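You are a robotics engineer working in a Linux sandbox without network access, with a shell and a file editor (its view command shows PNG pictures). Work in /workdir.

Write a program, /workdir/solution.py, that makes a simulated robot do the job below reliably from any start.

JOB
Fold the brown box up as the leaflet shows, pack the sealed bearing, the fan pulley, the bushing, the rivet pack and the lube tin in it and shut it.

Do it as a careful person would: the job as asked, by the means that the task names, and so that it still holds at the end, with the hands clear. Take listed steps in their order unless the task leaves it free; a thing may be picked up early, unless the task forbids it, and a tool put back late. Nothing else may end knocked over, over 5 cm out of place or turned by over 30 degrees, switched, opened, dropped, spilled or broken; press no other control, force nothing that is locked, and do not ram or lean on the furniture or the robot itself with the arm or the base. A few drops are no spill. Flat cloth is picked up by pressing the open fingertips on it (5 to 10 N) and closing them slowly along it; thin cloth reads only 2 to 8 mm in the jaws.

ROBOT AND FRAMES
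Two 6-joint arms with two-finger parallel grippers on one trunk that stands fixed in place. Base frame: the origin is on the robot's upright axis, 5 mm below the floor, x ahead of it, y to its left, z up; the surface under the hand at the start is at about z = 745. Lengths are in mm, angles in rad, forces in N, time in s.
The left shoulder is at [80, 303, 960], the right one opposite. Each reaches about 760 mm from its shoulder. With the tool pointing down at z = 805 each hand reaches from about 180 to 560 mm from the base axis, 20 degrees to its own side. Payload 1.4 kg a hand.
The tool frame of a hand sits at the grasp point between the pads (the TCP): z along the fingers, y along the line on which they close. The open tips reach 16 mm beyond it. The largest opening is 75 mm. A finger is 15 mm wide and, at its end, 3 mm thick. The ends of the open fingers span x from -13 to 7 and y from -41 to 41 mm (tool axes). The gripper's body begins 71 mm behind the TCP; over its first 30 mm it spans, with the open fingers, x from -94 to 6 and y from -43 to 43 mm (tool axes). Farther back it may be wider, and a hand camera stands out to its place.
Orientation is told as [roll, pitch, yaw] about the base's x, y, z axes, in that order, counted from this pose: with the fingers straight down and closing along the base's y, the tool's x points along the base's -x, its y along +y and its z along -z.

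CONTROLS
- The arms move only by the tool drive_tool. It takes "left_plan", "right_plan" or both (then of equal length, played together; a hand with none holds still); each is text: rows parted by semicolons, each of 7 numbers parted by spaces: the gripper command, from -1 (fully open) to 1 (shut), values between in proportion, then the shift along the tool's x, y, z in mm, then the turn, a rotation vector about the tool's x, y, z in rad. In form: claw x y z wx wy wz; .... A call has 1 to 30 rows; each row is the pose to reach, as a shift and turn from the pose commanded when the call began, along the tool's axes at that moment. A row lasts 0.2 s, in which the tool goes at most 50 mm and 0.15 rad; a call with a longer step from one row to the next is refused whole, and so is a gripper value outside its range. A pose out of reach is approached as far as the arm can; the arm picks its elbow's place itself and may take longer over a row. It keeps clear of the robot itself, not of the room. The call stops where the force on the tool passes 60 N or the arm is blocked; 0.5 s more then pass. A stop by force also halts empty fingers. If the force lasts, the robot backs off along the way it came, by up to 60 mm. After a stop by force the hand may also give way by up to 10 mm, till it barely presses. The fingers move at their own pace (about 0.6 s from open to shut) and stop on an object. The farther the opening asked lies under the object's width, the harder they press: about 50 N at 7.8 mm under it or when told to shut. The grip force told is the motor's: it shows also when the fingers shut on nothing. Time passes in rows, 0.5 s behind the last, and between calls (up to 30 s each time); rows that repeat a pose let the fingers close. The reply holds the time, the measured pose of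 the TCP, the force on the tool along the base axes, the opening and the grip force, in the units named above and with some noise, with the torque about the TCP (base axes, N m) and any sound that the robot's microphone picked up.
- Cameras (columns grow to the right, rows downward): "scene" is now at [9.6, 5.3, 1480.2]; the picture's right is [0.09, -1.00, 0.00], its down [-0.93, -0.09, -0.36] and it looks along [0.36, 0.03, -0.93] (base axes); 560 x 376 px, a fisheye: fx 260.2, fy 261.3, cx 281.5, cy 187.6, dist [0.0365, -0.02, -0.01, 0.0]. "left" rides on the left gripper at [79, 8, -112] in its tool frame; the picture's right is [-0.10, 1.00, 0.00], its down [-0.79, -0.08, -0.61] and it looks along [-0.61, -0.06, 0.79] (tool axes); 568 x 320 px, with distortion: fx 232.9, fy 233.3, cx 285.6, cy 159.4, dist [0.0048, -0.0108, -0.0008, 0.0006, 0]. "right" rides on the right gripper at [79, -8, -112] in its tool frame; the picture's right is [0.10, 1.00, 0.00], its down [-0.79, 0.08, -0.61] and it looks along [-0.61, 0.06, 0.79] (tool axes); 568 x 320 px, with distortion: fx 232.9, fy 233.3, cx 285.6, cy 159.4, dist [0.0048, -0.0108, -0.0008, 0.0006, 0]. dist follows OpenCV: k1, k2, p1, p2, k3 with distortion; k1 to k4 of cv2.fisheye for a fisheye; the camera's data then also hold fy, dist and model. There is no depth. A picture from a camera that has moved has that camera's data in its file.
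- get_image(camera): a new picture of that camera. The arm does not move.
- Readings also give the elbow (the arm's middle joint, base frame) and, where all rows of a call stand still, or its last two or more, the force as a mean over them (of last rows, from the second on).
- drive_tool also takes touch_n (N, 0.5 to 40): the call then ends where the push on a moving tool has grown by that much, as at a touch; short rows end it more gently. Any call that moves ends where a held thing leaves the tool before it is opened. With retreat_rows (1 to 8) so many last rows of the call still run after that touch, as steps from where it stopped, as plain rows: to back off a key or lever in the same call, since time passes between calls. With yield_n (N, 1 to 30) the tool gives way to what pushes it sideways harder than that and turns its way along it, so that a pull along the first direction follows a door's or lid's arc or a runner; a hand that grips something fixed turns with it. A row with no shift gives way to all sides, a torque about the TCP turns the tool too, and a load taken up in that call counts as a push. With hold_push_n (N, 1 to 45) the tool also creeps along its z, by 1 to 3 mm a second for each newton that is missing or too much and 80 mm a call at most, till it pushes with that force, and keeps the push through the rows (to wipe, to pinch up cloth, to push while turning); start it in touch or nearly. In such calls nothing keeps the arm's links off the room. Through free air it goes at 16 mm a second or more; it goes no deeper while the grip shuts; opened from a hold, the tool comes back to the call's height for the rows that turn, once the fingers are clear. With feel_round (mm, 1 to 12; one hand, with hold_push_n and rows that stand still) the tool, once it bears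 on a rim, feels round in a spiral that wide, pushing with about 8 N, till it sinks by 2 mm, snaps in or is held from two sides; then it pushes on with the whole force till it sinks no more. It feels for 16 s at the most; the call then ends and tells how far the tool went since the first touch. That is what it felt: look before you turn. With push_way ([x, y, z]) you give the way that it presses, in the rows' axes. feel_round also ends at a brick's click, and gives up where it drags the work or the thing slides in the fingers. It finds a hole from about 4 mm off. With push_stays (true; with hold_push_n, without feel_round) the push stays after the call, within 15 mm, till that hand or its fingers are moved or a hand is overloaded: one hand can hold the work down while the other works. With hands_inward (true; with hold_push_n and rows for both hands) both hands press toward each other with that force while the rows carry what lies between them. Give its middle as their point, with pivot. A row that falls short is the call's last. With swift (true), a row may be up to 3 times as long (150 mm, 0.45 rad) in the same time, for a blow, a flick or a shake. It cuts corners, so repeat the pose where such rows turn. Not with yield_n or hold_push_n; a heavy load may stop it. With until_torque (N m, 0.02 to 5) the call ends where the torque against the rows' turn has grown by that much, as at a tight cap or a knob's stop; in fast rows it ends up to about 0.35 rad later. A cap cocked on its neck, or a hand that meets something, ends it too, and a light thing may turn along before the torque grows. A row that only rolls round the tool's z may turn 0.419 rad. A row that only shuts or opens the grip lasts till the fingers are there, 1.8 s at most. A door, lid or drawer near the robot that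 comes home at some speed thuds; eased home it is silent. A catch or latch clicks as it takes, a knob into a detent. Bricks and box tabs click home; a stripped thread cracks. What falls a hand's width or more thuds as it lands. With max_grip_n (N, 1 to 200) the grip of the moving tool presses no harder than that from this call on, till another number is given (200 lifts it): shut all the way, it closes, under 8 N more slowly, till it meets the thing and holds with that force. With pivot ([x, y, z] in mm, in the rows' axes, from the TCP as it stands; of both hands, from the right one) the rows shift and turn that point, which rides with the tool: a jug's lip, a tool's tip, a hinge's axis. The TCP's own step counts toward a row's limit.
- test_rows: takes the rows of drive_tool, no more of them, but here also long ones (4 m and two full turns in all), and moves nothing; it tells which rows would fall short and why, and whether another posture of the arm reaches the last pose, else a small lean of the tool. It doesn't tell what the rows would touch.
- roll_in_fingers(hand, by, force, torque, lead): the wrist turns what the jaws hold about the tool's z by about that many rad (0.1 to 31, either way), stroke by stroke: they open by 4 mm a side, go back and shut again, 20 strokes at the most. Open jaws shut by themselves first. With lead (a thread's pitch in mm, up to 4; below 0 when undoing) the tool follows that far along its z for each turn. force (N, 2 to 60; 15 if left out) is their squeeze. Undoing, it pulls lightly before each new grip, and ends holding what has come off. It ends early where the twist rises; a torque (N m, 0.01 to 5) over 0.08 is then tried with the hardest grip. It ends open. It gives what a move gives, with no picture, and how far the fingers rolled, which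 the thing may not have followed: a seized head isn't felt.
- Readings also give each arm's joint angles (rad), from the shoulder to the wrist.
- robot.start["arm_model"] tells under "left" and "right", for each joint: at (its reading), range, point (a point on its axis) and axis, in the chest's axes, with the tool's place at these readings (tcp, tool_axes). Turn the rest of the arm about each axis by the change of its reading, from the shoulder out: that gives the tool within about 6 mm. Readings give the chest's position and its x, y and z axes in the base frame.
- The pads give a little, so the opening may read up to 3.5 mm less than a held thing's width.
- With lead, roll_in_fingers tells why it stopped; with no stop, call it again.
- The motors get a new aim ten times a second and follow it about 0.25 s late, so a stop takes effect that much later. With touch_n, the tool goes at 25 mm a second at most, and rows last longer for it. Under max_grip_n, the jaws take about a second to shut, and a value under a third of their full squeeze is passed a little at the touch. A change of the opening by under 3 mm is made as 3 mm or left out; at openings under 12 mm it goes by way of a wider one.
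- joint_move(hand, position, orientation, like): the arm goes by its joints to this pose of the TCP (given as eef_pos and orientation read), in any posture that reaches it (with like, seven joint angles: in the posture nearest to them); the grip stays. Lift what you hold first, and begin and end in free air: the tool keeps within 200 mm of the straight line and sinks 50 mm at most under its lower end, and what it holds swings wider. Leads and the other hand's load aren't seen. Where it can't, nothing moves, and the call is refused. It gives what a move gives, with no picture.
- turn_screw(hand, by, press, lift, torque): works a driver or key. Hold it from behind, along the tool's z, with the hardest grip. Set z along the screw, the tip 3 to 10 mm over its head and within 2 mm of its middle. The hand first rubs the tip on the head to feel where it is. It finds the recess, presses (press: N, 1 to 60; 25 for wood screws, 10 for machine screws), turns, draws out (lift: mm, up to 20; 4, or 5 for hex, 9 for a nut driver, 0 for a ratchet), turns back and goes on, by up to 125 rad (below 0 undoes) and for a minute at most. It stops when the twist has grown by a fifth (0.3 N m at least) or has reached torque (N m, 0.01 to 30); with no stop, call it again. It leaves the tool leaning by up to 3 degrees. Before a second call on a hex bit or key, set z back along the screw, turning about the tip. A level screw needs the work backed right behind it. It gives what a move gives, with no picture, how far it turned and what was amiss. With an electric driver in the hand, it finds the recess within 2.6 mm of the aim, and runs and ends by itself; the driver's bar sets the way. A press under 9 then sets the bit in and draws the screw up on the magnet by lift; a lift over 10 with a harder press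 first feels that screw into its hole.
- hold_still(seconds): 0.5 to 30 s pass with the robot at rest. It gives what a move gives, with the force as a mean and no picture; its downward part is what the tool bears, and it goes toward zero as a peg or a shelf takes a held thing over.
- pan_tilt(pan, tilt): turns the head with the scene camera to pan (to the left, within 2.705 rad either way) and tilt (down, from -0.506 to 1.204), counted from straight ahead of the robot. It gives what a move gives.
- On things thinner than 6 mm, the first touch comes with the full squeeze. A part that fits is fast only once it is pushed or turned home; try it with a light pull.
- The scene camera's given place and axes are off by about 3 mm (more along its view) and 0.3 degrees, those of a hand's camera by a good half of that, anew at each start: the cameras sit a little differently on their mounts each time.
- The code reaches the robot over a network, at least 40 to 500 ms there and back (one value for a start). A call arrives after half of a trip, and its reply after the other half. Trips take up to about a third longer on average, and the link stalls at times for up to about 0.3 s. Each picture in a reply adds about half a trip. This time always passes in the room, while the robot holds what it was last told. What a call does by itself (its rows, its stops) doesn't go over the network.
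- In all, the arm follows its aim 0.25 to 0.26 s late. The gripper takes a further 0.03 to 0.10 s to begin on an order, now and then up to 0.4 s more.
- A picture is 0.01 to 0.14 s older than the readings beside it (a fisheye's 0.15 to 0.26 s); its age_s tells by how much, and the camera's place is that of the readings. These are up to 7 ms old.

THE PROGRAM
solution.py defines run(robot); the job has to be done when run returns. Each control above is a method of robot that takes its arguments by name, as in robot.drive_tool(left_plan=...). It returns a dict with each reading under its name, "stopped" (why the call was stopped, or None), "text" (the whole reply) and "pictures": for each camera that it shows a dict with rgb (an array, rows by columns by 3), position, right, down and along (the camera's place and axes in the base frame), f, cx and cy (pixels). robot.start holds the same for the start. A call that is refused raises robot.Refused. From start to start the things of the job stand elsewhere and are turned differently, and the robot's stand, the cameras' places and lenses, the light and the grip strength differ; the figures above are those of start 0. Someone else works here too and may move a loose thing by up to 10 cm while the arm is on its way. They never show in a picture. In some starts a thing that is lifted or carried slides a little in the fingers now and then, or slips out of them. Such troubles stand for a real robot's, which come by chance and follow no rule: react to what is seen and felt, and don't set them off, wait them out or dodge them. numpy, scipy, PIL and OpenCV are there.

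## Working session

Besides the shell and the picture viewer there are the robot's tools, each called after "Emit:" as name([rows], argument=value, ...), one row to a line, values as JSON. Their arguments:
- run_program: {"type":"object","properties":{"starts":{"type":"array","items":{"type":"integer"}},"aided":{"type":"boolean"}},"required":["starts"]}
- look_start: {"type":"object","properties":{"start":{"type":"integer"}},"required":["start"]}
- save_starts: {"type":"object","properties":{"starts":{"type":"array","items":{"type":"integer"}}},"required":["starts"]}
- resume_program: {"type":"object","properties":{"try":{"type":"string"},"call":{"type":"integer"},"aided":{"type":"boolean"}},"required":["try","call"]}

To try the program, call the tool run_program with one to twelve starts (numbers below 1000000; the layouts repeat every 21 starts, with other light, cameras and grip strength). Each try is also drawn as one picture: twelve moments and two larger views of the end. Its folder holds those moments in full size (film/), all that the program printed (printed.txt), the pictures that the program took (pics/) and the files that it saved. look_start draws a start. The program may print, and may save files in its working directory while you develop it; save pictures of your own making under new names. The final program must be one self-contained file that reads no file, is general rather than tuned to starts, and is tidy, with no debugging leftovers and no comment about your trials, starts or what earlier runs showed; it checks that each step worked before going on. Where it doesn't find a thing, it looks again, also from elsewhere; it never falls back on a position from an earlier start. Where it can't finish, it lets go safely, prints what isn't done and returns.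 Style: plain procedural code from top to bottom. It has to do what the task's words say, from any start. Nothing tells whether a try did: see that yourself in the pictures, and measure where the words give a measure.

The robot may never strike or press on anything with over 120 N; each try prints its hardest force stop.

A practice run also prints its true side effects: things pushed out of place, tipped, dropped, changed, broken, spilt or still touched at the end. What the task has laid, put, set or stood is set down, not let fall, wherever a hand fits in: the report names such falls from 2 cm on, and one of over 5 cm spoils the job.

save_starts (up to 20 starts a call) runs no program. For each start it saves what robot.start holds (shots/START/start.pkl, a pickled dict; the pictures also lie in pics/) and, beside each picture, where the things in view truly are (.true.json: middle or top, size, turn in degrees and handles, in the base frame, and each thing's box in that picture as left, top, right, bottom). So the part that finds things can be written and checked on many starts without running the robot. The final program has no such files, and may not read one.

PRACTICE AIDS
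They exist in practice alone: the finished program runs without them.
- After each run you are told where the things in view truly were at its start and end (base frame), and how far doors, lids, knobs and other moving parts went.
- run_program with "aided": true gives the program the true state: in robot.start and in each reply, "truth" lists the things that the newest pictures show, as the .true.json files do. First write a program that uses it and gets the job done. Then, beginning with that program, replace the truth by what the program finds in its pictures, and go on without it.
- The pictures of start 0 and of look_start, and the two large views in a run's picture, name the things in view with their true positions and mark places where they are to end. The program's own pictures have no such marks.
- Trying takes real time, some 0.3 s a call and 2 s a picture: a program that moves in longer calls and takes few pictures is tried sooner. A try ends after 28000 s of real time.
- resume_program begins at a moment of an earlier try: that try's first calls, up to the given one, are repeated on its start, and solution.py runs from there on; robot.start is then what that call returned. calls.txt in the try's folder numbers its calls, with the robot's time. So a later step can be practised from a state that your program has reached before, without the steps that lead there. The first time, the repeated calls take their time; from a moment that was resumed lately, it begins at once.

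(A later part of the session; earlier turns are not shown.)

Emit:
run_program(starts=[21,22,23,24,25,26,27,28,29,30,31], aided=true)

```text
start 21: the program ran to its end; ended at 9 s after 10 calls; force stops 0; side effects: none; picture: runs/046_start21/film.png
truly, at the start (base frame, mm): brown box middle [442.0, -243.0, 746.0], turned 20.0 degrees; sealed bearing middle [250.0, -423.0, 753.0], turned 36.0 degrees; brown box inside top [441.0, -242.0, 748.0], turned 20.0 degrees; fan pulley middle [346.0, -598.0, 755.0], turned -125.0 degrees; bushing middle [340.0, -443.0, 753.0], turned 142.0 degrees; rivet pack middle [586.0, 59.0, 754.0], turned 164.0 degrees; lube tin middle [520.0, 286.0, 755.0], turned 0.0 degrees; brown box left side middle [324.0, -286.0, 746.0], turned to 0.0 degrees (shut 90.0, open 0.0); brown box left front ear middle [364.0, -396.0, 746.0], turned to -0.0 degrees (shut 90.0, open 0.0); brown box left back ear middle [285.0, -177.0, 746.0], turned to 0.0 degrees (shut 90.0, open 0.0); brown box front wall middle [481.0, -352.0, 746.0], turned to -0.0 degrees (shut 90.0, open 0.0); brown box wall top middle [490.0, -378.0, 746.0], turned to -0.0 degrees (shut 90.0, open 0.0); brown box back wall middle [403.0, -134.0, 746.0], turned to -0.0 degrees (shut 90.0, open 0.0); brown box inner wall middle [500.0, -403.0, 746.0], turned to 0.0 degrees (shut 90.0, open 0.0); brown box left lid wing middle [255.0, -67.0, 746.0], turned to 0.0 degrees (shut 90.0, open 0.0); brown box lid flap middle [329.0, 69.0, 746.0], turned to 0.0 degrees (shut 90.0, open 0.0)
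truly, at the end (base frame, mm): brown box middle [442.0, -243.0, 746.0], turned 20.0 degrees; sealed bearing middle [250.0, -423.0, 753.0], turned 36.0 degrees; brown box inside top [441.0, -242.0, 748.0], turned 20.0 degrees; fan pulley middle [346.0, -598.0, 755.0], turned -125.0 degrees; bushing middle [340.0, -443.0, 753.0], turned 142.0 degrees; rivet pack middle [586.0, 59.0, 754.0], turned 164.0 degrees; lube tin middle [520.0, 286.0, 755.0], turned 0.0 degrees; brown box left side middle [324.0, -286.0, 746.0], turned to 0.0 degrees (shut 90.0, open 0.0); brown box left back ear middle [285.0, -177.0, 746.0], turned to 0.0 degrees (shut 90.0, open 0.0); brown box left front ear middle [364.0, -396.0, 746.0], turned to -0.0 degrees (shut 90.0, open 0.0); brown box left lid wing middle [255.0, -67.0, 746.0], turned to 0.0 degrees (shut 90.0, open 0.0); brown box back wall middle [403.0, -134.0, 746.0], turned to -0.0 degrees (shut 90.0, open 0.0); brown box lid flap middle [329.0, 69.0, 746.0], turned to 0.0 degrees (shut 90.0, open 0.0); brown box front wall middle [481.0, -352.0, 746.0], turned to -0.0 degrees (shut 90.0, open 0.0); brown box wall top middle [490.0, -378.0, 746.0], turned to -0.0 degrees (shut 90.0, open 0.0); brown box inner wall middle [500.0, -403.0, 746.0], turned to 0.0 degrees (shut 90.0, open 0.0)
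truly, parts that move: brown box left side turns from 90 (shut) to 0 (open) degrees: 0 at the start, 0 to 0 on the way, 0 at the end; brown box left front ear turns from 90 (shut) to 0 (open) degrees: -0 at the start, -0 to -0 on the way, -0 at the end; brown box left back ear turns from 90 (shut) to 0 (open) degrees: 0 at the start, 0 to 0 on the way, 0 at the end; brown box front wall turns from 90 (shut) to 0 (open) degrees: -0 at the start, -0 to -0 on the way, -0 at the end; brown box wall top turns from 90 (shut) to 0 (open) degrees: -0 at the start, -0 to -0 on the way, -0 at the end; brown box back wall turns from 90 (shut) to 0 (open) degrees: -0 at the start, -0 to -0 on the way, -0 at the end; brown box inner wall turns from 90 (shut) to 0 (open) degrees: 0 at the start, 0 to 0 on the way, 0 at the end; brown box left lid wing turns from 90 (shut) to 0 (open) degrees: 0 at the start, 0 to 0 on the way, 0 at the end

start 22: the program ran to its end; ended at 10 s after 10 calls; force stops 0; side effects: none; picture: runs/046_start22/film.png
truly, at the start (base frame, mm): brown box middle [468.0, -57.0, 733.0], turned 175.0 degrees; sealed bearing middle [652.0, -416.0, 740.0], turned 12.0 degrees; brown box inside top [468.0, -58.0, 735.0], turned 175.0 degrees; fan pulley middle [220.0, -195.0, 743.0], turned -76.0 degrees; bushing middle [302.0, -420.0, 740.0], turned 161.0 degrees; rivet pack middle [491.0, 331.0, 743.0], turned -154.0 degrees; lube tin middle [322.0, 203.0, 742.0], turned -17.0 degrees; brown box right lid wing middle [334.0, -276.0, 733.0], turned to 0.0 degrees (shut 90.0, open 0.0); brown box right back ear middle [334.0, -161.0, 733.0], turned to 0.0 degrees (shut 90.0, open 0.0); brown box right front ear middle [353.0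, 71.0, 733.0], turned to -0.0 degrees (shut 90.0, open 0.0); brown box right side middle [343.0, -46.0, 733.0], turned to 0.0 degrees (shut 90.0, open 0.0); brown box lid middle [450.0, -282.0, 733.0], turned to 0.0 degrees (shut 90.0, open 0.0); brown box back wall middle [459.0, -172.0, 733.0], turned to -0.0 degrees (shut 90.0, open 0.0); brown box lid flap middle [441.0, -388.0, 733.0], turned to 0.0 degrees (shut 90.0, open 0.0); brown box front wall middle [478.0, 59.0, 733.0], turned to -0.0 degrees (shut 90.0, open 0.0); brown box wall top middle [480.0, 86.0, 733.0], turned to -0.0 degrees (shut 90.0, open 0.0)
truly, at the end (base frame, mm): brown box middle [468.0, -57.0, 733.0], turned 175.0 degrees; sealed bearing middle [652.0, -416.0, 740.0], turned 12.0 degrees; brown box inside top [468.0, -58.0, 735.0], turned 175.0 degrees; fan pulley middle [220.0, -195.0, 743.0], turned -76.0 degrees; bushing middle [302.0, -420.0, 740.0], turned 161.0 degrees; rivet pack middle [491.0, 331.0, 743.0], turned -154.0 degrees; lube tin middle [322.0, 203.0, 742.0], turned -17.0 degrees; brown box right lid wing middle [334.0, -276.0, 733.0], turned to 0.0 degrees (shut 90.0, open 0.0); brown box right back ear middle [334.0, -161.0, 733.0], turned to 0.0 degrees (shut 90.0, open 0.0); brown box lid flap middle [441.0, -388.0, 733.0], turned to 0.0 degrees (shut 90.0, open 0.0); brown box lid middle [450.0, -282.0, 733.0], turned to 0.0 degrees (shut 90.0, open 0.0); brown box right front ear middle [353.0, 71.0, 733.0], turned to -0.0 degrees (shut 90.0, open 0.0); brown box back wall middle [459.0, -172.0, 733.0], turned to -0.0 degrees (shut 90.0, open 0.0); brown box right side middle [343.0, -46.0, 733.0], turned to 0.0 degrees (shut 90.0, open 0.0); brown box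 inner wall middle [482.0, 113.0, 733.0], turned to 0.0 degrees (shut 90.0, open 0.0); brown box wall top middle [480.0, 86.0, 733.0], turned to -0.0 degrees (shut 90.0, open 0.0)
truly, parts that move: brown box right lid wing turns from 90 (shut) to 0 (open) degrees: 0 at the start, 0 to 0 on the way, 0 at the end; brown box right back ear turns from 90 (shut) to 0 (open) degrees: 0 at the start, 0 to 0 on the way, 0 at the end; brown box right front ear turns from 90 (shut) to 0 (open) degrees: -0 at the start, -0 to -0 on the way, -0 at the end; brown box right side turns from 90 (shut) to 0 (open) degrees: 0 at the start, 0 to 0 on the way, 0 at the end; brown box lid turns from 90 (shut) to 0 (open) degrees: 0 at the start, 0 to 0 on the way, 0 at the end; brown box back wall turns from 90 (shut) to 0 (open) degrees: -0 at the start, -0 to -0 on the way, -0 at the end; brown box lid flap turns from 90 (shut) to 0 (open) degrees: 0 at the start, 0 to 0 on the way, 0 at the end; brown box front wall turns from 90 (shut) to 0 (open) degrees: -0 at the start, -0 to -0 on the way, -0 at the end

start 23: the program ran to its end; ended at 13 s after 10 calls; force stops 0; side effects: none; picture: runs/046_start23/film.png
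truly, at the start (base frame, mm): brown box middle [445.0, 58.0, 748.0], turned 33.0 degrees; sealed bearing middle [600.0, -205.0, 755.0], turned -58.0 degrees; brown box inside top [444.0, 59.0, 749.0], turned 33.0 degrees; fan pulley middle [757.0, -239.0, 757.0], turned -114.0 degrees; bushing middle [387.0, -320.0, 755.0], turned 138.0 degrees; rivet pack middle [629.0, 542.0, 757.0], turned -161.0 degrees; lube tin middle [702.0, 433.0, 757.0], turned 161.0 degrees; brown box lid flap middle [264.0, 336.0, 748.0], turned to 0.0 degrees (shut 90.0, open 0.0); brown box right lid wing middle [417.0, 313.0, 748.0], turned to 0.0 degrees (shut 90.0, open 0.0); brown box lid middle [322.0, 248.0, 748.0], turned to -0.0 degrees (shut 90.0, open 0.0); brown box left lid wing middle [223.0, 187.0, 748.0], turned to 0.0 degrees (shut 90.0, open 0.0); brown box right back ear middle [488.0, 223.0, 748.0], turned to 0.0 degrees (shut 90.0, open 0.0); brown box left front ear middle [404.0, -109.0, 748.0], turned to -0.0 degrees (shut 90.0, open 0.0); brown box back wall middle [382.0, 155.0, 748.0], turned to -0.0 degrees (shut 90.0, open 0.0)
truly, at the end (base frame, mm): brown box middle [445.0, 58.0, 748.0], turned 33.0 degrees; sealed bearing middle [600.0, -205.0, 755.0], turned -58.0 degrees; brown box inside top [444.0, 59.0, 749.0], turned 33.0 degrees; fan pulley middle [757.0, -239.0, 757.0], turned -114.0 degrees; bushing middle [387.0, -320.0, 755.0], turned 138.0 degrees; rivet pack middle [629.0, 542.0, 757.0], turned -161.0 degrees; lube tin middle [702.0, 433.0, 757.0], turned 161.0 degrees; brown box lid flap middle [264.0, 336.0, 748.0], turned to 0.0 degrees (shut 90.0, open 0.0); brown box left lid wing middle [223.0, 187.0, 748.0], turned to 0.0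 degrees (shut 90.0, open 0.0); brown box lid middle [322.0, 248.0, 748.0], turned to -0.0 degrees (shut 90.0, open 0.0); brown box right lid wing middle [417.0, 313.0, 748.0], turned to 0.0 degrees (shut 90.0, open 0.0); brown box left back ear middle [277.0, 86.0, 748.0], turned to 0.0 degrees (shut 90.0, open 0.0); brown box back wall middle [382.0, 155.0, 748.0], turned to -0.0 degrees (shut 90.0, open 0.0); brown box left front ear middle [404.0, -109.0, 748.0], turned to -0.0 degrees (shut 90.0, open 0.0); brown box right back ear middle [488.0, 223.0, 748.0], turned to 0.0 degrees (shut 90.0, open 0.0); brown box left side middle [340.0, -11.0, 748.0], turned to 0.0 degrees (shut 90.0, open 0.0)
truly, parts that move: brown box lid flap turns from 90 (shut) to 0 (open) degrees: 0 at the start, 0 to 0 on the way, 0 at the end; brown box right lid wing turns from 90 (shut) to 0 (open) degrees: 0 at the start, 0 to 0 on the way, 0 at the end; brown box lid turns from 90 (shut) to 0 (open) degrees: -0 at the start, -0 to -0 on the way, -0 at the end; brown box left lid wing turns from 90 (shut) to 0 (open) degrees: 0 at the start, 0 to 0 on the way, 0 at the end; brown box right back ear turns from 90 (shut) to 0 (open) degrees: 0 at the start, 0 to 0 on the way, 0 at the end; brown box left front ear turns from 90 (shut) to 0 (open) degrees: -0 at the start, -0 to -0 on the way, -0 at the end; brown box back wall turns from 90 (shut) to 0 (open) degrees: -0 at the start, -0 to -0 on the way, -0 at the end; brown box left back ear turns from 90 (shut) to 0 (open) degrees: 0 at the start, 0 to 0 on the way, 0 at the end

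start 24: the program ran to its end; ended at 11 s after 10 calls; force stops 0; side effects: none; picture: runs/046_start24/film.png
truly, at the start (base frame, mm): brown box middle [429.0, 8.0, 743.0], turned -15.0 degrees; sealed bearing middle [442.0, -344.0, 750.0], turned 105.0 degrees; brown box inside top [429.0, 10.0, 745.0], turned -15.0 degrees; fan pulley middle [350.0, -216.0, 753.0], turned 54.0 degrees; bushing middle [439.0, -233.0, 751.0], turned -102.0 degrees; rivet pack middle [650.0, 190.0, 753.0], turned 104.0 degrees; lube tin middle [411.0, 428.0, 751.0], turned -175.0 degrees; brown box lid flap middle [513.0, 329.0, 743.0], turned to 0.0 degrees (shut 90.0, open 0.0); brown box left lid wing middle [375.0, 259.0, 743.0], turned to 0.0 degrees (shut 90.0, open 0.0); brown box lid middle [486.0, 227.0, 743.0], turned to 0.0 degrees (shut 90.0, open 0.0); brown box left back ear middle [337.0, 151.0, 743.0], turned to 0.0 degrees (shut 90.0, open 0.0); brown box inner wall middle [386.0, -157.0, 743.0], turned to 0.0 degrees (shut 90.0, open 0.0)
truly, at the end (base frame, mm): brown box middle [429.0, 8.0, 743.0], turned -15.0 degrees; sealed bearing middle [442.0, -344.0, 750.0], turned 105.0 degrees; brown box inside top [429.0, 10.0, 745.0], turned -15.0 degrees; fan pulley middle [350.0, -216.0, 753.0], turned 54.0 degrees; bushing middle [439.0, -233.0, 751.0], turned -102.0 degrees; rivet pack middle [650.0, 190.0, 753.0], turned 104.0 degrees; lube tin middle [411.0, 428.0, 751.0], turned -175.0 degrees; brown box left lid wing middle [375.0, 259.0, 743.0], turned to 0.0 degrees (shut 90.0, open 0.0); brown box left back ear middle [337.0, 151.0, 743.0], turned to 0.0 degrees (shut 90.0, open 0.0); brown box inner wall middle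 [386.0, -157.0, 743.0], turned to 0.0 degrees (shut 90.0, open 0.0); brown box left front ear middle [278.0, -74.0, 743.0], turned to 0.0 degrees (shut 90.0, open 0.0); brown box wall top middle [393.0, -131.0, 743.0], turned to 0.0 degrees (shut 90.0, open 0.0); brown box front wall middle [400.0, -104.0, 743.0], turned to -0.0 degrees (shut 90.0, open 0.0); brown box left side middle [307.0, 40.0, 743.0], turned to 0.0 degrees (shut 90.0, open 0.0); brown box lid middle [486.0, 227.0, 743.0], turned to 0.0 degrees (shut 90.0, open 0.0); brown box lid flap middle [513.0, 329.0, 743.0], turned to 0.0 degrees (shut 90.0, open 0.0)
truly, parts that move: brown box lid flap turns from 90 (shut) to 0 (open) degrees: 0 at the start, 0 to 0 on the way, 0 at the end; brown box left lid wing turns from 90 (shut) to 0 (open) degrees: 0 at the start, 0 to 0 on the way, 0 at the end; brown box lid turns from 90 (shut) to 0 (open) degrees: 0 at the start, 0 to 0 on the way, 0 at the end; brown box left back ear turns from 90 (shut) to 0 (open) degrees: 0 at the start, 0 to 0 on the way, 0 at the end; brown box inner wall turns from 90 (shut) to 0 (open) degrees: 0 at the start, 0 to 0 on the way, 0 at the end; brown box left side turns from 90 (shut) to 0 (open) degrees: 0 at the start, 0 to 0 on the way, 0 at the end; brown box back wall turns from 90 (shut) to 0 (open) degrees: -0 at the start, -0 to -0 on the way, -0 at the end; brown box left front ear turns from 90 (shut) to 0 (open) degrees: 0 at the start, 0 to 0 on the way, 0 at the end

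start 25: the program ran to its end; ended at 10 s after 10 calls; force stops 0; side effects: none; picture: runs/046_start25/film.png
truly, at the start (base frame, mm): brown box middle [460.0, -89.0, 745.0], turned 140.0 degrees; sealed bearing middle [485.0, -550.0, 752.0], turned -163.0 degrees; brown box inside top [459.0, -90.0, 746.0], turned 140.0 degrees; fan pulley middle [478.0, -659.0, 755.0], turned 87.0 degrees; bushing middle [379.0, -568.0, 752.0], turned 168.0 degrees; rivet pack middle [430.0, 173.0, 754.0], turned -62.0 degrees; lube tin middle [714.0, 34.0, 753.0], turned 6.0 degrees; brown box lid middle [316.0, -263.0, 745.0], turned to -0.0 degrees (shut 90.0, open 0.0); brown box lid flap middle [248.0, -344.0, 745.0], turned to 0.0 degrees (shut 90.0, open 0.0); brown box right lid wing middle [225.0, -191.0, 745.0], turned to 0.0 degrees (shut 90.0, open 0.0); brown box left lid wing middle [403.0, -339.0, 745.0], turned to 0.0 degrees (shut 90.0, open 0.0); brown box back wall middle [386.0, -178.0, 745.0], turned to -0.0 degrees (shut 90.0, open 0.0); brown box right back ear middle [290.0, -97.0, 745.0], turned to 0.0 degrees (shut 90.0, open 0.0); brown box left back ear middle [483.0, -258.0, 745.0], turned to 0.0 degrees (shut 90.0, open 0.0); brown box right front ear middle [439.0, 82.0, 745.0], turned to -0.0 degrees (shut 90.0, open 0.0); brown box right side middle [364.0, -8.0, 745.0], turned to 0.0 degrees (shut 90.0, open 0.0)
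truly, at the end (base frame, mm): brown box middle [460.0, -89.0, 745.0], turned 140.0 degrees; sealed bearing middle [485.0, -550.0, 752.0], turned -163.0 degrees; brown box inside top [459.0, -90.0, 746.0], turned 140.0 degrees; fan pulley middle [478.0, -659.0, 755.0], turned 87.0 degrees; bushing middle [379.0, -568.0, 752.0], turned 168.0 degrees; rivet pack middle [430.0, 173.0, 754.0], turned -62.0 degrees; lube tin middle [714.0, 34.0, 753.0], turned 6.0 degrees; brown box lid flap middle [248.0, -344.0, 745.0], turned to 0.0 degrees (shut 90.0, open 0.0); brown box right lid wing middle [225.0, -191.0, 745.0], turned to 0.0 degrees (shut 90.0, open 0.0); brown box lid middle [316.0, -263.0, 745.0], turned to -0.0 degrees (shut 90.0, open 0.0); brown box left lid wing middle [403.0, -339.0, 745.0], turned to 0.0 degrees (shut 90.0, open 0.0); brown box back wall middle [386.0, -178.0, 745.0], turned to -0.0 degrees (shut 90.0, open 0.0); brown box right back ear middle [290.0, -97.0, 745.0], turned to 0.0 degrees (shut 90.0, open 0.0); brown box left back ear middle [483.0, -258.0, 745.0], turned to 0.0 degrees (shut 90.0, open 0.0); brown box right front ear middle [439.0, 82.0, 745.0], turned to -0.0 degrees (shut 90.0, open 0.0); brown box right side middle [364.0, -8.0, 745.0], turned to 0.0 degrees (shut 90.0, open 0.0)
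truly, parts that move: brown box lid turns from 90 (shut) to 0 (open) degrees: -0 at the start, -0 to -0 on the way, -0 at the end; brown box lid flap turns from 90 (shut) to 0 (open) degrees: 0 at the start, 0 to 0 on the way, 0 at the end; brown box right lid wing turns from 90 (shut) to 0 (open) degrees: 0 at the start, 0 to 0 on the way, 0 at the end; brown box left lid wing turns from 90 (shut) to 0 (open) degrees: 0 at the start, 0 to 0 on the way, 0 at the end; brown box back wall turns from 90 (shut) to 0 (open) degrees: -0 at the start, -0 to -0 on the way, -0 at the end; brown box right back ear turns from 90 (shut) to 0 (open) degrees: 0 at the start, 0 to 0 on the way, 0 at the end; brown box left back ear turns from 90 (shut) to 0 (open) degrees: 0 at the start, 0 to 0 on the way, 0 at the end; brown box right front ear turns from 90 (shut) to 0 (open) degrees: -0 at the start, -0 to -0 on the way, -0 at the end

start 26: the program ran to its end; ended at 12 s after 10 calls; force stops 0; side effects: none; picture: runs/046_start26/film.png
truly, at the start (base frame, mm): brown box middle [488.0, -5.0, 742.0], turned 25.0 degrees; sealed bearing middle [440.0, -351.0, 749.0], turned 67.0 degrees; brown box inside top [488.0, -3.0, 744.0], turned 25.0 degrees; fan pulley middle [611.0, -279.0, 752.0], turned -5.0 degrees; bushing middle [417.0, -261.0, 749.0], turned 170.0 degrees; rivet pack middle [348.0, 424.0, 752.0], turned -70.0 degrees; lube tin middle [521.0, 423.0, 750.0], turned -58.0 degrees; brown box left lid wing middle [286.0, 154.0, 742.0], turned to 0.0 degrees (shut 90.0, open 0.0); brown box left front ear middle [424.0, -164.0, 742.0], turned to -0.0 degrees (shut 90.0, open 0.0); brown box left back ear middle [326.0, 47.0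, 742.0], turned to 0.0 degrees (shut 90.0, open 0.0); brown box left side middle [375.0, -58.0, 742.0], turned to 0.0 degrees (shut 90.0, open 0.0); brown box lid middle [393.0, 200.0, 742.0], turned to 0.0 degrees (shut 90.0, open 0.0); brown box back wall middle [439.0, 100.0, 742.0], turned to -0.0 degrees (shut 90.0, open 0.0); brown box lid flap middle [348.0, 297.0, 742.0], turned to 0.0 degrees (shut 90.0, open 0.0); brown box front wall middle [537.0, -109.0, 742.0], turned to -0.0 degrees (shut 90.0, open 0.0); brown box wall top middle [549.0, -134.0, 742.0], turned to -0.0 degrees (shut 90.0, open 0.0)
truly, at the end (base frame, mm): brown box middle [488.0, -5.0, 742.0], turned 25.0 degrees; sealed bearing middle [440.0, -351.0, 749.0], turned 67.0 degrees; brown box inside top [488.0, -3.0, 744.0], turned 25.0 degrees; fan pulley middle [611.0, -279.0, 752.0], turned -5.0 degrees; bushing middle [417.0, -261.0, 749.0], turned 170.0 degrees; rivet pack middle [348.0, 424.0, 752.0], turned -70.0 degrees; lube tin middle [521.0, 423.0, 750.0], turned -58.0 degrees; brown box lid flap middle [348.0, 297.0, 742.0], turned to 0.0 degrees (shut 90.0, open 0.0); brown box left lid wing middle [286.0, 154.0, 742.0], turned to 0.0 degrees (shut 90.0, open 0.0); brown box lid middle [393.0, 200.0, 742.0], turned to 0.0 degrees (shut 90.0, open 0.0); brown box left front ear middle [424.0, -164.0, 742.0], turned to -0.0 degrees (shut 90.0, open 0.0); brown box left back ear middle [326.0, 47.0, 742.0], turned to 0.0 degrees (shut 90.0, open 0.0); brown box right lid wing middle [496.0, 252.0, 742.0], turned to 0.0 degrees (shut 90.0, open 0.0); brown box left side middle [375.0, -58.0, 742.0], turned to 0.0 degrees (shut 90.0, open 0.0); brown box back wall middle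 [439.0, 100.0, 742.0], turned to -0.0 degrees (shut 90.0, open 0.0)
truly, parts that move: brown box left lid wing turns from 90 (shut) to 0 (open) degrees: 0 at the start, 0 to 0 on the way, 0 at the end; brown box left front ear turns from 90 (shut) to 0 (open) degrees: -0 at the start, -0 to -0 on the way, -0 at the end; brown box left back ear turns from 90 (shut) to 0 (open) degrees: 0 at the start, 0 to 0 on the way, 0 at the end; brown box left side turns from 90 (shut) to 0 (open) degrees: 0 at the start, 0 to 0 on the way, 0 at the end; brown box lid turns from 90 (shut) to 0 (open) degrees: 0 at the start, 0 to 0 on the way, 0 at the end; brown box back wall turns from 90 (shut) to 0 (open) degrees: -0 at the start, -0 to -0 on the way, -0 at the end; brown box lid flap turns from 90 (shut) to 0 (open) degrees: 0 at the start, 0 to 0 on the way, 0 at the end; brown box front wall turns from 90 (shut) to 0 (open) degrees: -0 at the start, -0 to -0 on the way, -0 at the end

start 27: the program ran to its end; ended at 8 s after 10 calls; force stops 0; side effects: none; picture: runs/046_start27/film.png
truly, at the start (base frame, mm): brown box middle [477.0, 45.0, 733.0], turned -24.0 degrees; sealed bearing middle [610.0, -186.0, 740.0], turned -79.0 degrees; brown box inside top [478.0, 46.0, 734.0], turned -24.0 degrees; fan pulley middle [392.0, -250.0, 742.0], turned 65.0 degrees; bushing middle [447.0, -372.0, 740.0], turned 111.0 degrees; rivet pack middle [353.0, 332.0, 743.0], turned 172.0 degrees; lube tin middle [381.0, 547.0, 742.0], turned 67.0 degrees; brown box left side middle [363.0, 97.0, 733.0], turned to 0.0 degrees (shut 90.0, open 0.0); brown box left back ear middle [410.0, 201.0, 733.0], turned to 0.0 degrees (shut 90.0, open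 0.0); brown box left front ear middle [314.0, -10.0, 733.0], turned to -0.0 degrees (shut 90.0, open 0.0); brown box left lid wing middle [466.0, 302.0, 733.0], turned to 0.0 degrees (shut 90.0, open 0.0); brown box back wall middle [525.0, 150.0, 733.0], turned to -0.0 degrees (shut 90.0, open 0.0); brown box front wall middle [430.0, -61.0, 733.0], turned to -0.0 degrees (shut 90.0, open 0.0); brown box wall top middle [418.0, -86.0, 733.0], turned to -0.0 degrees (shut 90.0, open 0.0); brown box lid middle [570.0, 251.0, 733.0], turned to 0.0 degrees (shut 90.0, open 0.0); brown box inner wall middle [407.0, -110.0, 733.0], turned to 0.0 degrees (shut 90.0, open 0.0)
truly, at the end (base frame, mm): brown box middle [477.0, 45.0, 733.0], turned -24.0 degrees; sealed bearing middle [610.0, -186.0, 740.0], turned -79.0 degrees; brown box inside top [478.0, 46.0, 734.0], turned -24.0 degrees; fan pulley middle [392.0, -250.0, 742.0], turned 65.0 degrees; bushing middle [447.0, -372.0, 740.0], turned 111.0 degrees; rivet pack middle [353.0, 332.0, 743.0], turned 172.0 degrees; lube tin middle [381.0, 547.0, 742.0], turned 67.0 degrees; brown box left back ear middle [410.0, 201.0, 733.0], turned to 0.0 degrees (shut 90.0, open 0.0); brown box left lid wing middle [466.0, 302.0, 733.0], turned to 0.0 degrees (shut 90.0, open 0.0); brown box left side middle [363.0, 97.0, 733.0], turned to 0.0 degrees (shut 90.0, open 0.0); brown box inner wall middle [407.0, -110.0, 733.0], turned to 0.0 degrees (shut 90.0, open 0.0); brown box wall top middle [418.0, -86.0, 733.0], turned to -0.0 degrees (shut 90.0, open 0.0); brown box left front ear middle [314.0, -10.0, 733.0], turned to -0.0 degrees (shut 90.0, open 0.0); brown box front wall middle [430.0, -61.0, 733.0], turned to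 -0.0 degrees (shut 90.0, open 0.0); brown box back wall middle [525.0, 150.0, 733.0], turned to -0.0 degrees (shut 90.0, open 0.0); brown box lid middle [570.0, 251.0, 733.0], turned to 0.0 degrees (shut 90.0, open 0.0)
truly, parts that move: brown box left side turns from 90 (shut) to 0 (open) degrees: 0 at the start, 0 to 0 on the way, 0 at the end; brown box left back ear turns from 90 (shut) to 0 (open) degrees: 0 at the start, 0 to 0 on the way, 0 at the end; brown box left front ear turns from 90 (shut) to 0 (open) degrees: -0 at the start, -0 to -0 on the way, -0 at the end; brown box left lid wing turns from 90 (shut) to 0 (open) degrees: 0 at the start, 0 to 0 on the way, 0 at the end; brown box back wall turns from 90 (shut) to 0 (open) degrees: -0 at the start, -0 to -0 on the way, -0 at the end; brown box front wall turns from 90 (shut) to 0 (open) degrees: -0 at the start, -0 to -0 on the way, -0 at the end; brown box wall top turns from 90 (shut) to 0 (open) degrees: -0 at the start, -0 to -0 on the way, -0 at the end; brown box lid turns from 90 (shut) to 0 (open) degrees: 0 at the start, 0 to 0 on the way, 0 at the end

start 28: the program ran to its end; ended at 10 s after 10 calls; force stops 0; side effects: none; picture: runs/046_start28/film.png
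truly, at the start (base frame, mm): brown box middle [455.0, -88.0, 734.0], turned -21.0 degrees; sealed bearing middle [279.0, -386.0, 741.0], turned 58.0 degrees; brown box inside top [456.0, -86.0, 736.0], turned -21.0 degrees; fan pulley middle [470.0, -399.0, 743.0], turned 59.0 degrees; bushing middle [198.0, -451.0, 741.0], turned 135.0 degrees; rivet pack middle [345.0, 198.0, 743.0], turned 91.0 degrees; lube tin middle [466.0, 329.0, 742.0], turned 138.0 degrees; brown box left side middle [338.0, -43.0, 734.0], turned to 0.0 degrees (shut 90.0, open 0.0); brown box left back ear middle [380.0, 65.0, 734.0], turned to 0.0 degrees (shut 90.0, open 0.0); brown box left front ear middle [296.0, -152.0, 734.0], turned to -0.0 degrees (shut 90.0, open 0.0); brown box left lid wing middle [430.0, 168.0, 734.0], turned to 0.0 degrees (shut 90.0, open 0.0); brown box back wall middle [497.0, 20.0, 734.0], turned to -0.0 degrees (shut 90.0, open 0.0); brown box inner wall middle [394.0, -246.0, 734.0], turned to 0.0 degrees (shut 90.0, open 0.0); brown box wall top middle [404.0, -221.0, 734.0], turned to -0.0 degrees (shut 90.0, open 0.0); brown box front wall middle [413.0, -196.0, 734.0], turned to -0.0 degrees (shut 90.0, open 0.0); brown box lid middle [537.0, 123.0, 734.0], turned to 0.0 degrees (shut 90.0, open 0.0)
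truly, at the end (base frame, mm): brown box middle [455.0, -88.0, 734.0], turned -21.0 degrees; sealed bearing middle [279.0, -386.0, 741.0], turned 58.0 degrees; brown box inside top [456.0, -86.0, 736.0], turned -21.0 degrees; fan pulley middle [470.0, -399.0, 743.0], turned 59.0 degrees; bushing middle [198.0, -451.0, 741.0], turned 135.0 degrees; rivet pack middle [345.0, 198.0, 743.0], turned 91.0 degrees; lube tin middle [466.0, 329.0, 742.0], turned 138.0 degrees; brown box left front ear middle [296.0, -152.0, 734.0], turned to -0.0 degrees (shut 90.0, open 0.0); brown box inner wall middle [394.0, -246.0, 734.0], turned to 0.0 degrees (shut 90.0, open 0.0); brown box wall top middle [404.0, -221.0, 734.0], turned to -0.0 degrees (shut 90.0, open 0.0); brown box front wall middle [413.0, -196.0, 734.0], turned to -0.0 degrees (shut 90.0, open 0.0); brown box left lid wing middle [430.0, 168.0, 734.0], turned to 0.0 degrees (shut 90.0, open 0.0); brown box left side middle [338.0, -43.0, 734.0], turned to 0.0 degrees (shut 90.0, open 0.0); brown box left back ear middle [380.0, 65.0, 734.0], turned to 0.0 degrees (shut 90.0, open 0.0); brown box right front ear middle [530.0, -243.0, 734.0], turned to -0.0 degrees (shut 90.0, open 0.0)
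truly, parts that move: brown box left side turns from 90 (shut) to 0 (open) degrees: 0 at the start, 0 to 0 on the way, 0 at the end; brown box left back ear turns from 90 (shut) to 0 (open) degrees: 0 at the start, 0 to 0 on the way, 0 at the end; brown box left front ear turns from 90 (shut) to 0 (open) degrees: -0 at the start, -0 to -0 on the way, -0 at the end; brown box left lid wing turns from 90 (shut) to 0 (open) degrees: 0 at the start, 0 to 0 on the way, 0 at the end; brown box back wall turns from 90 (shut) to 0 (open) degrees: -0 at the start, -0 to -0 on the way, -0 at the end; brown box inner wall turns from 90 (shut) to 0 (open) degrees: 0 at the start, 0 to 0 on the way, 0 at the end; brown box wall top turns from 90 (shut) to 0 (open) degrees: -0 at the start, -0 to -0 on the way, -0 at the end; brown box front wall turns from 90 (shut) to 0 (open) degrees: -0 at the start, -0 to -0 on the way, -0 at the end

start 29: the program ran to its end; ended at 11 s after 10 calls; force stops 0; side effects: none; picture: runs/046_start29/film.png
truly, at the start (base frame, mm): brown box middle [485.0, -149.0, 738.0], turned -8.0 degrees; sealed bearing middle [476.0, -514.0, 744.0], turned -104.0 degrees; brown box inside top [485.0, -147.0, 739.0], turned -8.0 degrees; fan pulley middle [318.0, -463.0, 748.0], turned 104.0 degrees; bushing middle [304.0, -377.0, 746.0], turned -2.0 degrees; rivet pack middle [443.0, 282.0, 746.0], turned -147.0 degrees; lube tin middle [337.0, 239.0, 747.0], turned 17.0 degrees; brown box left front ear middle [343.0, -246.0, 738.0], turned to -0.0 degrees (shut 90.0, open 0.0); brown box inner wall middle [460.0, -317.0, 738.0], turned to 0.0 degrees (shut 90.0, open 0.0); brown box left back ear middle [377.0,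 -16.0, 738.0], turned to 0.0 degrees (shut 90.0, open 0.0); brown box wall top middle [464.0, -290.0, 738.0], turned to 0.0 degrees (shut 90.0, open 0.0); brown box front wall middle [468.0, -263.0, 738.0], turned to 0.0 degrees (shut 90.0, open 0.0); brown box left side middle [360.0, -130.0, 738.0], turned to -0.0 degrees (shut 90.0, open 0.0); brown box left lid wing middle [404.0, 95.0, 738.0], turned to 0.0 degrees (shut 90.0, open 0.0); brown box back wall middle [501.0, -34.0, 738.0], turned to 0.0 degrees (shut 90.0, open 0.0); brown box right front ear middle [592.0, -283.0, 738.0], turned to 0.0 degrees (shut 90.0, open 0.0)
truly, at the end (base frame, mm): brown box middle [485.0, -149.0, 738.0], turned -8.0 degrees; sealed bearing middle [476.0, -514.0, 744.0], turned -104.0 degrees; brown box inside top [485.0, -147.0, 739.0], turned -8.0 degrees; fan pulley middle [318.0, -463.0, 748.0], turned 104.0 degrees; bushing middle [304.0, -377.0, 746.0], turned -2.0 degrees; rivet pack middle [443.0, 282.0, 746.0], turned -147.0 degrees; lube tin middle [337.0, 239.0, 747.0], turned 17.0 degrees; brown box left front ear middle [343.0, -246.0, 738.0], turned to -0.0 degrees (shut 90.0, open 0.0); brown box left side middle [360.0, -130.0, 738.0], turned to -0.0 degrees (shut 90.0, open 0.0); brown box inner wall middle [460.0, -317.0, 738.0], turned to 0.0 degrees (shut 90.0, open 0.0); brown box wall top middle [464.0, -290.0, 738.0], turned to 0.0 degrees (shut 90.0, open 0.0); brown box front wall middle [468.0, -263.0, 738.0], turned to 0.0 degrees (shut 90.0, open 0.0); brown box left lid wing middle [404.0, 95.0, 738.0], turned to 0.0 degrees (shut 90.0, open 0.0); brown box left back ear middle [377.0, -16.0, 738.0], turned to 0.0 degrees (shut 90.0, open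 0.0); brown box lid flap middle [533.0, 180.0, 738.0], turned to 0.0 degrees (shut 90.0, open 0.0)
truly, parts that move: brown box left front ear turns from 90 (shut) to 0 (open) degrees: -0 at the start, -0 to -0 on the way, -0 at the end; brown box inner wall turns from 90 (shut) to 0 (open) degrees: 0 at the start, 0 to 0 on the way, 0 at the end; brown box left back ear turns from 90 (shut) to 0 (open) degrees: 0 at the start, 0 to 0 on the way, 0 at the end; brown box wall top turns from 90 (shut) to 0 (open) degrees: 0 at the start, 0 to 0 on the way, 0 at the end; brown box front wall turns from 90 (shut) to 0 (open) degrees: 0 at the start, 0 to 0 on the way, 0 at the end; brown box left side turns from 90 (shut) to 0 (open) degrees: -0 at the start, -0 to -0 on the way, -0 at the end; brown box left lid wing turns from 90 (shut) to 0 (open) degrees: 0 at the start, 0 to 0 on the way, 0 at the end; brown box back wall turns from 90 (shut) to 0 (open) degrees: 0 at the start, 0 to 0 on the way, 0 at the end

start 30: the program ran to its end; ended at 10 s after 10 calls; force stops 0; side effects: none; picture: runs/046_start30/film.png
truly, at the start (base frame, mm): brown box middle [502.0, 87.0, 748.0], turned 45.0 degrees; sealed bearing middle [503.0, -233.0, 754.0], turned -28.0 degrees; brown box inside top [501.0, 88.0, 750.0], turned 45.0 degrees; fan pulley middle [640.0, -154.0, 758.0], turned -83.0 degrees; bushing middle [702.0, -66.0, 756.0], turned 120.0 degrees; rivet pack middle [473.0, 408.0, 757.0], turned 7.0 degrees; lube tin middle [591.0, 513.0, 757.0], turned -16.0 degrees; brown box left lid wing middle [258.0, 169.0, 748.0], turned to 0.0 degrees (shut 90.0, open 0.0); brown box lid middle [343.0, 248.0, 748.0], turned to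 -0.0 degrees (shut 90.0, open 0.0); brown box left back ear middle [332.0, 81.0, 748.0], turned to 0.0 degrees (shut 90.0, open 0.0); brown box back wall middle [421.0, 170.0, 748.0], turned to -0.0 degrees (shut 90.0, open 0.0); brown box lid flap middle [268.0, 324.0, 748.0], turned to 0.0 degrees (shut 90.0, open 0.0); brown box right lid wing middle [423.0, 332.0, 748.0], turned to 0.0 degrees (shut 90.0, open 0.0); brown box left side middle [413.0, -1.0, 748.0], turned to 0.0 degrees (shut 90.0, open 0.0); brown box right back ear middle [510.0, 257.0, 748.0], turned to 0.0 degrees (shut 90.0, open 0.0); brown box right side middle [591.0, 176.0, 748.0], turned to 0.0 degrees (shut 90.0, open 0.0)
truly, at the end (base frame, mm): brown box middle [502.0, 87.0, 748.0], turned 45.0 degrees; sealed bearing middle [503.0, -233.0, 754.0], turned -28.0 degrees; brown box inside top [501.0, 88.0, 750.0], turned 45.0 degrees; fan pulley middle [640.0, -154.0, 758.0], turned -83.0 degrees; bushing middle [702.0, -66.0, 756.0], turned 120.0 degrees; rivet pack middle [473.0, 408.0, 757.0], turned 7.0 degrees; lube tin middle [591.0, 513.0, 757.0], turned -16.0 degrees; brown box lid flap middle [268.0, 324.0, 748.0], turned to 0.0 degrees (shut 90.0, open 0.0); brown box left lid wing middle [258.0, 169.0, 748.0], turned to 0.0 degrees (shut 90.0, open 0.0); brown box lid middle [343.0, 248.0, 748.0], turned to -0.0 degrees (shut 90.0, open 0.0); brown box right lid wing middle [423.0, 332.0, 748.0], turned to 0.0 degrees (shut 90.0, open 0.0); brown box back wall middle [421.0, 170.0, 748.0], turned to -0.0 degrees (shut 90.0, open 0.0); brown box left back ear middle [332.0, 81.0, 748.0], turned to 0.0 degrees (shut 90.0, open 0.0); brown box right back ear middle [510.0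, 257.0, 748.0], turned to 0.0 degrees (shut 90.0, open 0.0); brown box left front ear middle [495.0, -85.0, 748.0], turned to -0.0 degrees (shut 90.0, open 0.0); brown box left side middle [413.0, -1.0, 748.0], turned to 0.0 degrees (shut 90.0, open 0.0)
truly, parts that move: brown box left lid wing turns from 90 (shut) to 0 (open) degrees: 0 at the start, 0 to 0 on the way, 0 at the end; brown box lid turns from 90 (shut) to 0 (open) degrees: -0 at the start, -0 to -0 on the way, -0 at the end; brown box left back ear turns from 90 (shut) to 0 (open) degrees: 0 at the start, 0 to 0 on the way, 0 at the end; brown box back wall turns from 90 (shut) to 0 (open) degrees: -0 at the start, -0 to -0 on the way, -0 at the end; brown box lid flap turns from 90 (shut) to 0 (open) degrees: 0 at the start, 0 to 0 on the way, 0 at the end; brown box right lid wing turns from 90 (shut) to 0 (open) degrees: 0 at the start, 0 to 0 on the way, 0 at the end; brown box left side turns from 90 (shut) to 0 (open) degrees: 0 at the start, 0 to 0 on the way, 0 at the end; brown box right back ear turns from 90 (shut) to 0 (open) degrees: 0 at the start, 0 to 0 on the way, 0 at the end

start 31: the program ran to its end; ended at 10 s after 10 calls; force stops 0; side effects: none; picture: runs/046_start31/film.png
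truly, at the start (base frame, mm): brown box middle [436.0, -360.0, 749.0], turned -17.0 degrees; sealed bearing middle [453.0, -648.0, 755.0], turned 94.0 degrees; brown box inside top [436.0, -358.0, 751.0], turned -17.0 degrees; fan pulley middle [167.0, -566.0, 759.0], turned 131.0 degrees; bushing middle [132.0, -488.0, 756.0], turned -67.0 degrees; rivet pack middle [706.0, -101.0, 758.0], turned 49.0 degrees; lube tin middle [604.0, 75.0, 758.0], turned 180.0 degrees; brown box left front ear middle [281.0, -435.0, 749.0], turned to -0.0 degrees (shut 90.0, open 0.0); brown box inner wall middle [385.0, -522.0, 749.0], turned to 0.0 degrees (shut 90.0, open 0.0); brown box wall top middle [393.0, -496.0, 749.0], turned to -0.0 degrees (shut 90.0, open 0.0); brown box front wall middle [401.0, -470.0, 749.0], turned to -0.0 degrees (shut 90.0, open 0.0); brown box left side middle [316.0, -322.0, 749.0], turned to 0.0 degrees (shut 90.0, open 0.0); brown box right front ear middle [520.0, -509.0, 749.0], turned to -0.0 degrees (shut 90.0, open 0.0)
truly, at the end (base frame, mm): brown box middle [436.0, -360.0, 749.0], turned -17.0 degrees; sealed bearing middle [453.0, -648.0, 755.0], turned 94.0 degrees; brown box inside top [436.0, -358.0, 751.0], turned -17.0 degrees; fan pulley middle [167.0, -566.0, 759.0], turned 131.0 degrees; bushing middle [132.0, -488.0, 756.0], turned -67.0 degrees; rivet pack middle [706.0, -101.0, 758.0], turned 49.0 degrees; lube tin middle [604.0, 75.0, 758.0], turned 180.0 degrees; brown box left side middle [316.0, -322.0, 749.0], turned to 0.0 degrees (shut 90.0, open 0.0); brown box left front ear middle [281.0, -435.0, 749.0], turned to -0.0 degrees (shut 90.0, open 0.0); brown box left back ear middle [350.0, -212.0, 749.0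], turned to 0.0 degrees (shut 90.0, open 0.0); brown box front wall middle [401.0, -470.0, 749.0], turned to -0.0 degrees (shut 90.0, open 0.0); brown box wall top middle [393.0, -496.0, 749.0], turned to -0.0 degrees (shut 90.0, open 0.0); brown box inner wall middle [385.0, -522.0, 749.0], turned to 0.0 degrees (shut 90.0, open 0.0); brown box back wall middle [470.0, -249.0, 749.0], turned to -0.0 degrees (shut 90.0, open 0.0); brown box left lid wing middle [393.0, -106.0, 749.0], turned to 0.0 degrees (shut 90.0, open 0.0); brown box lid middle [503.0, -144.0, 749.0], turned to 0.0 degrees (shut 90.0, open 0.0)
truly, parts that move: brown box left front ear turns from 90 (shut) to 0 (open) degrees: -0 at the start, -0 to -0 on the way, -0 at the end; brown box inner wall turns from 90 (shut) to 0 (open) degrees: 0 at the start, 0 to 0 on the way, 0 at the end; brown box wall top turns from 90 (shut) to 0 (open) degrees: -0 at the start, -0 to -0 on the way, -0 at the end; brown box front wall turns from 90 (shut) to 0 (open) degrees: -0 at the start, -0 to -0 on the way, -0 at the end; brown box left side turns from 90 (shut) to 0 (open) degrees: 0 at the start, 0 to 0 on the way, 0 at the end; brown box right front ear turns from 90 (shut) to 0 (open) degrees: -0 at the start, -0 to -0 on the way, -0 at the end; brown box left back ear turns from 90 (shut) to 0 (open) degrees: 0 at the start, 0 to 0 on the way, 0 at the end; brown box back wall turns from 90 (shut) to 0 (open) degrees: -0 at the start, -0 to -0 on the way, -0 at the end
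```

```bash
cd /workdir
cat > t2.py <<'E'
import cv2,glob,numpy as np
rows=[]
for s in (22,23,25,31):
    fs=sorted(glob.glob(f'runs/046_start{s}/pics/*.png'))[-4:]
    rows.append(np.hstack([cv2.resize(cv2.imread(f)[::(1 if 'scene' in f else -1),::(1 if 'scene' in f else -1)],(480,300),interpolation=cv2.INTER_AREA) for f in fs]))
cv2.imwrite('v/a.png',np.vstack(rows))
E
python t2.py
```

```text
(no output)
```

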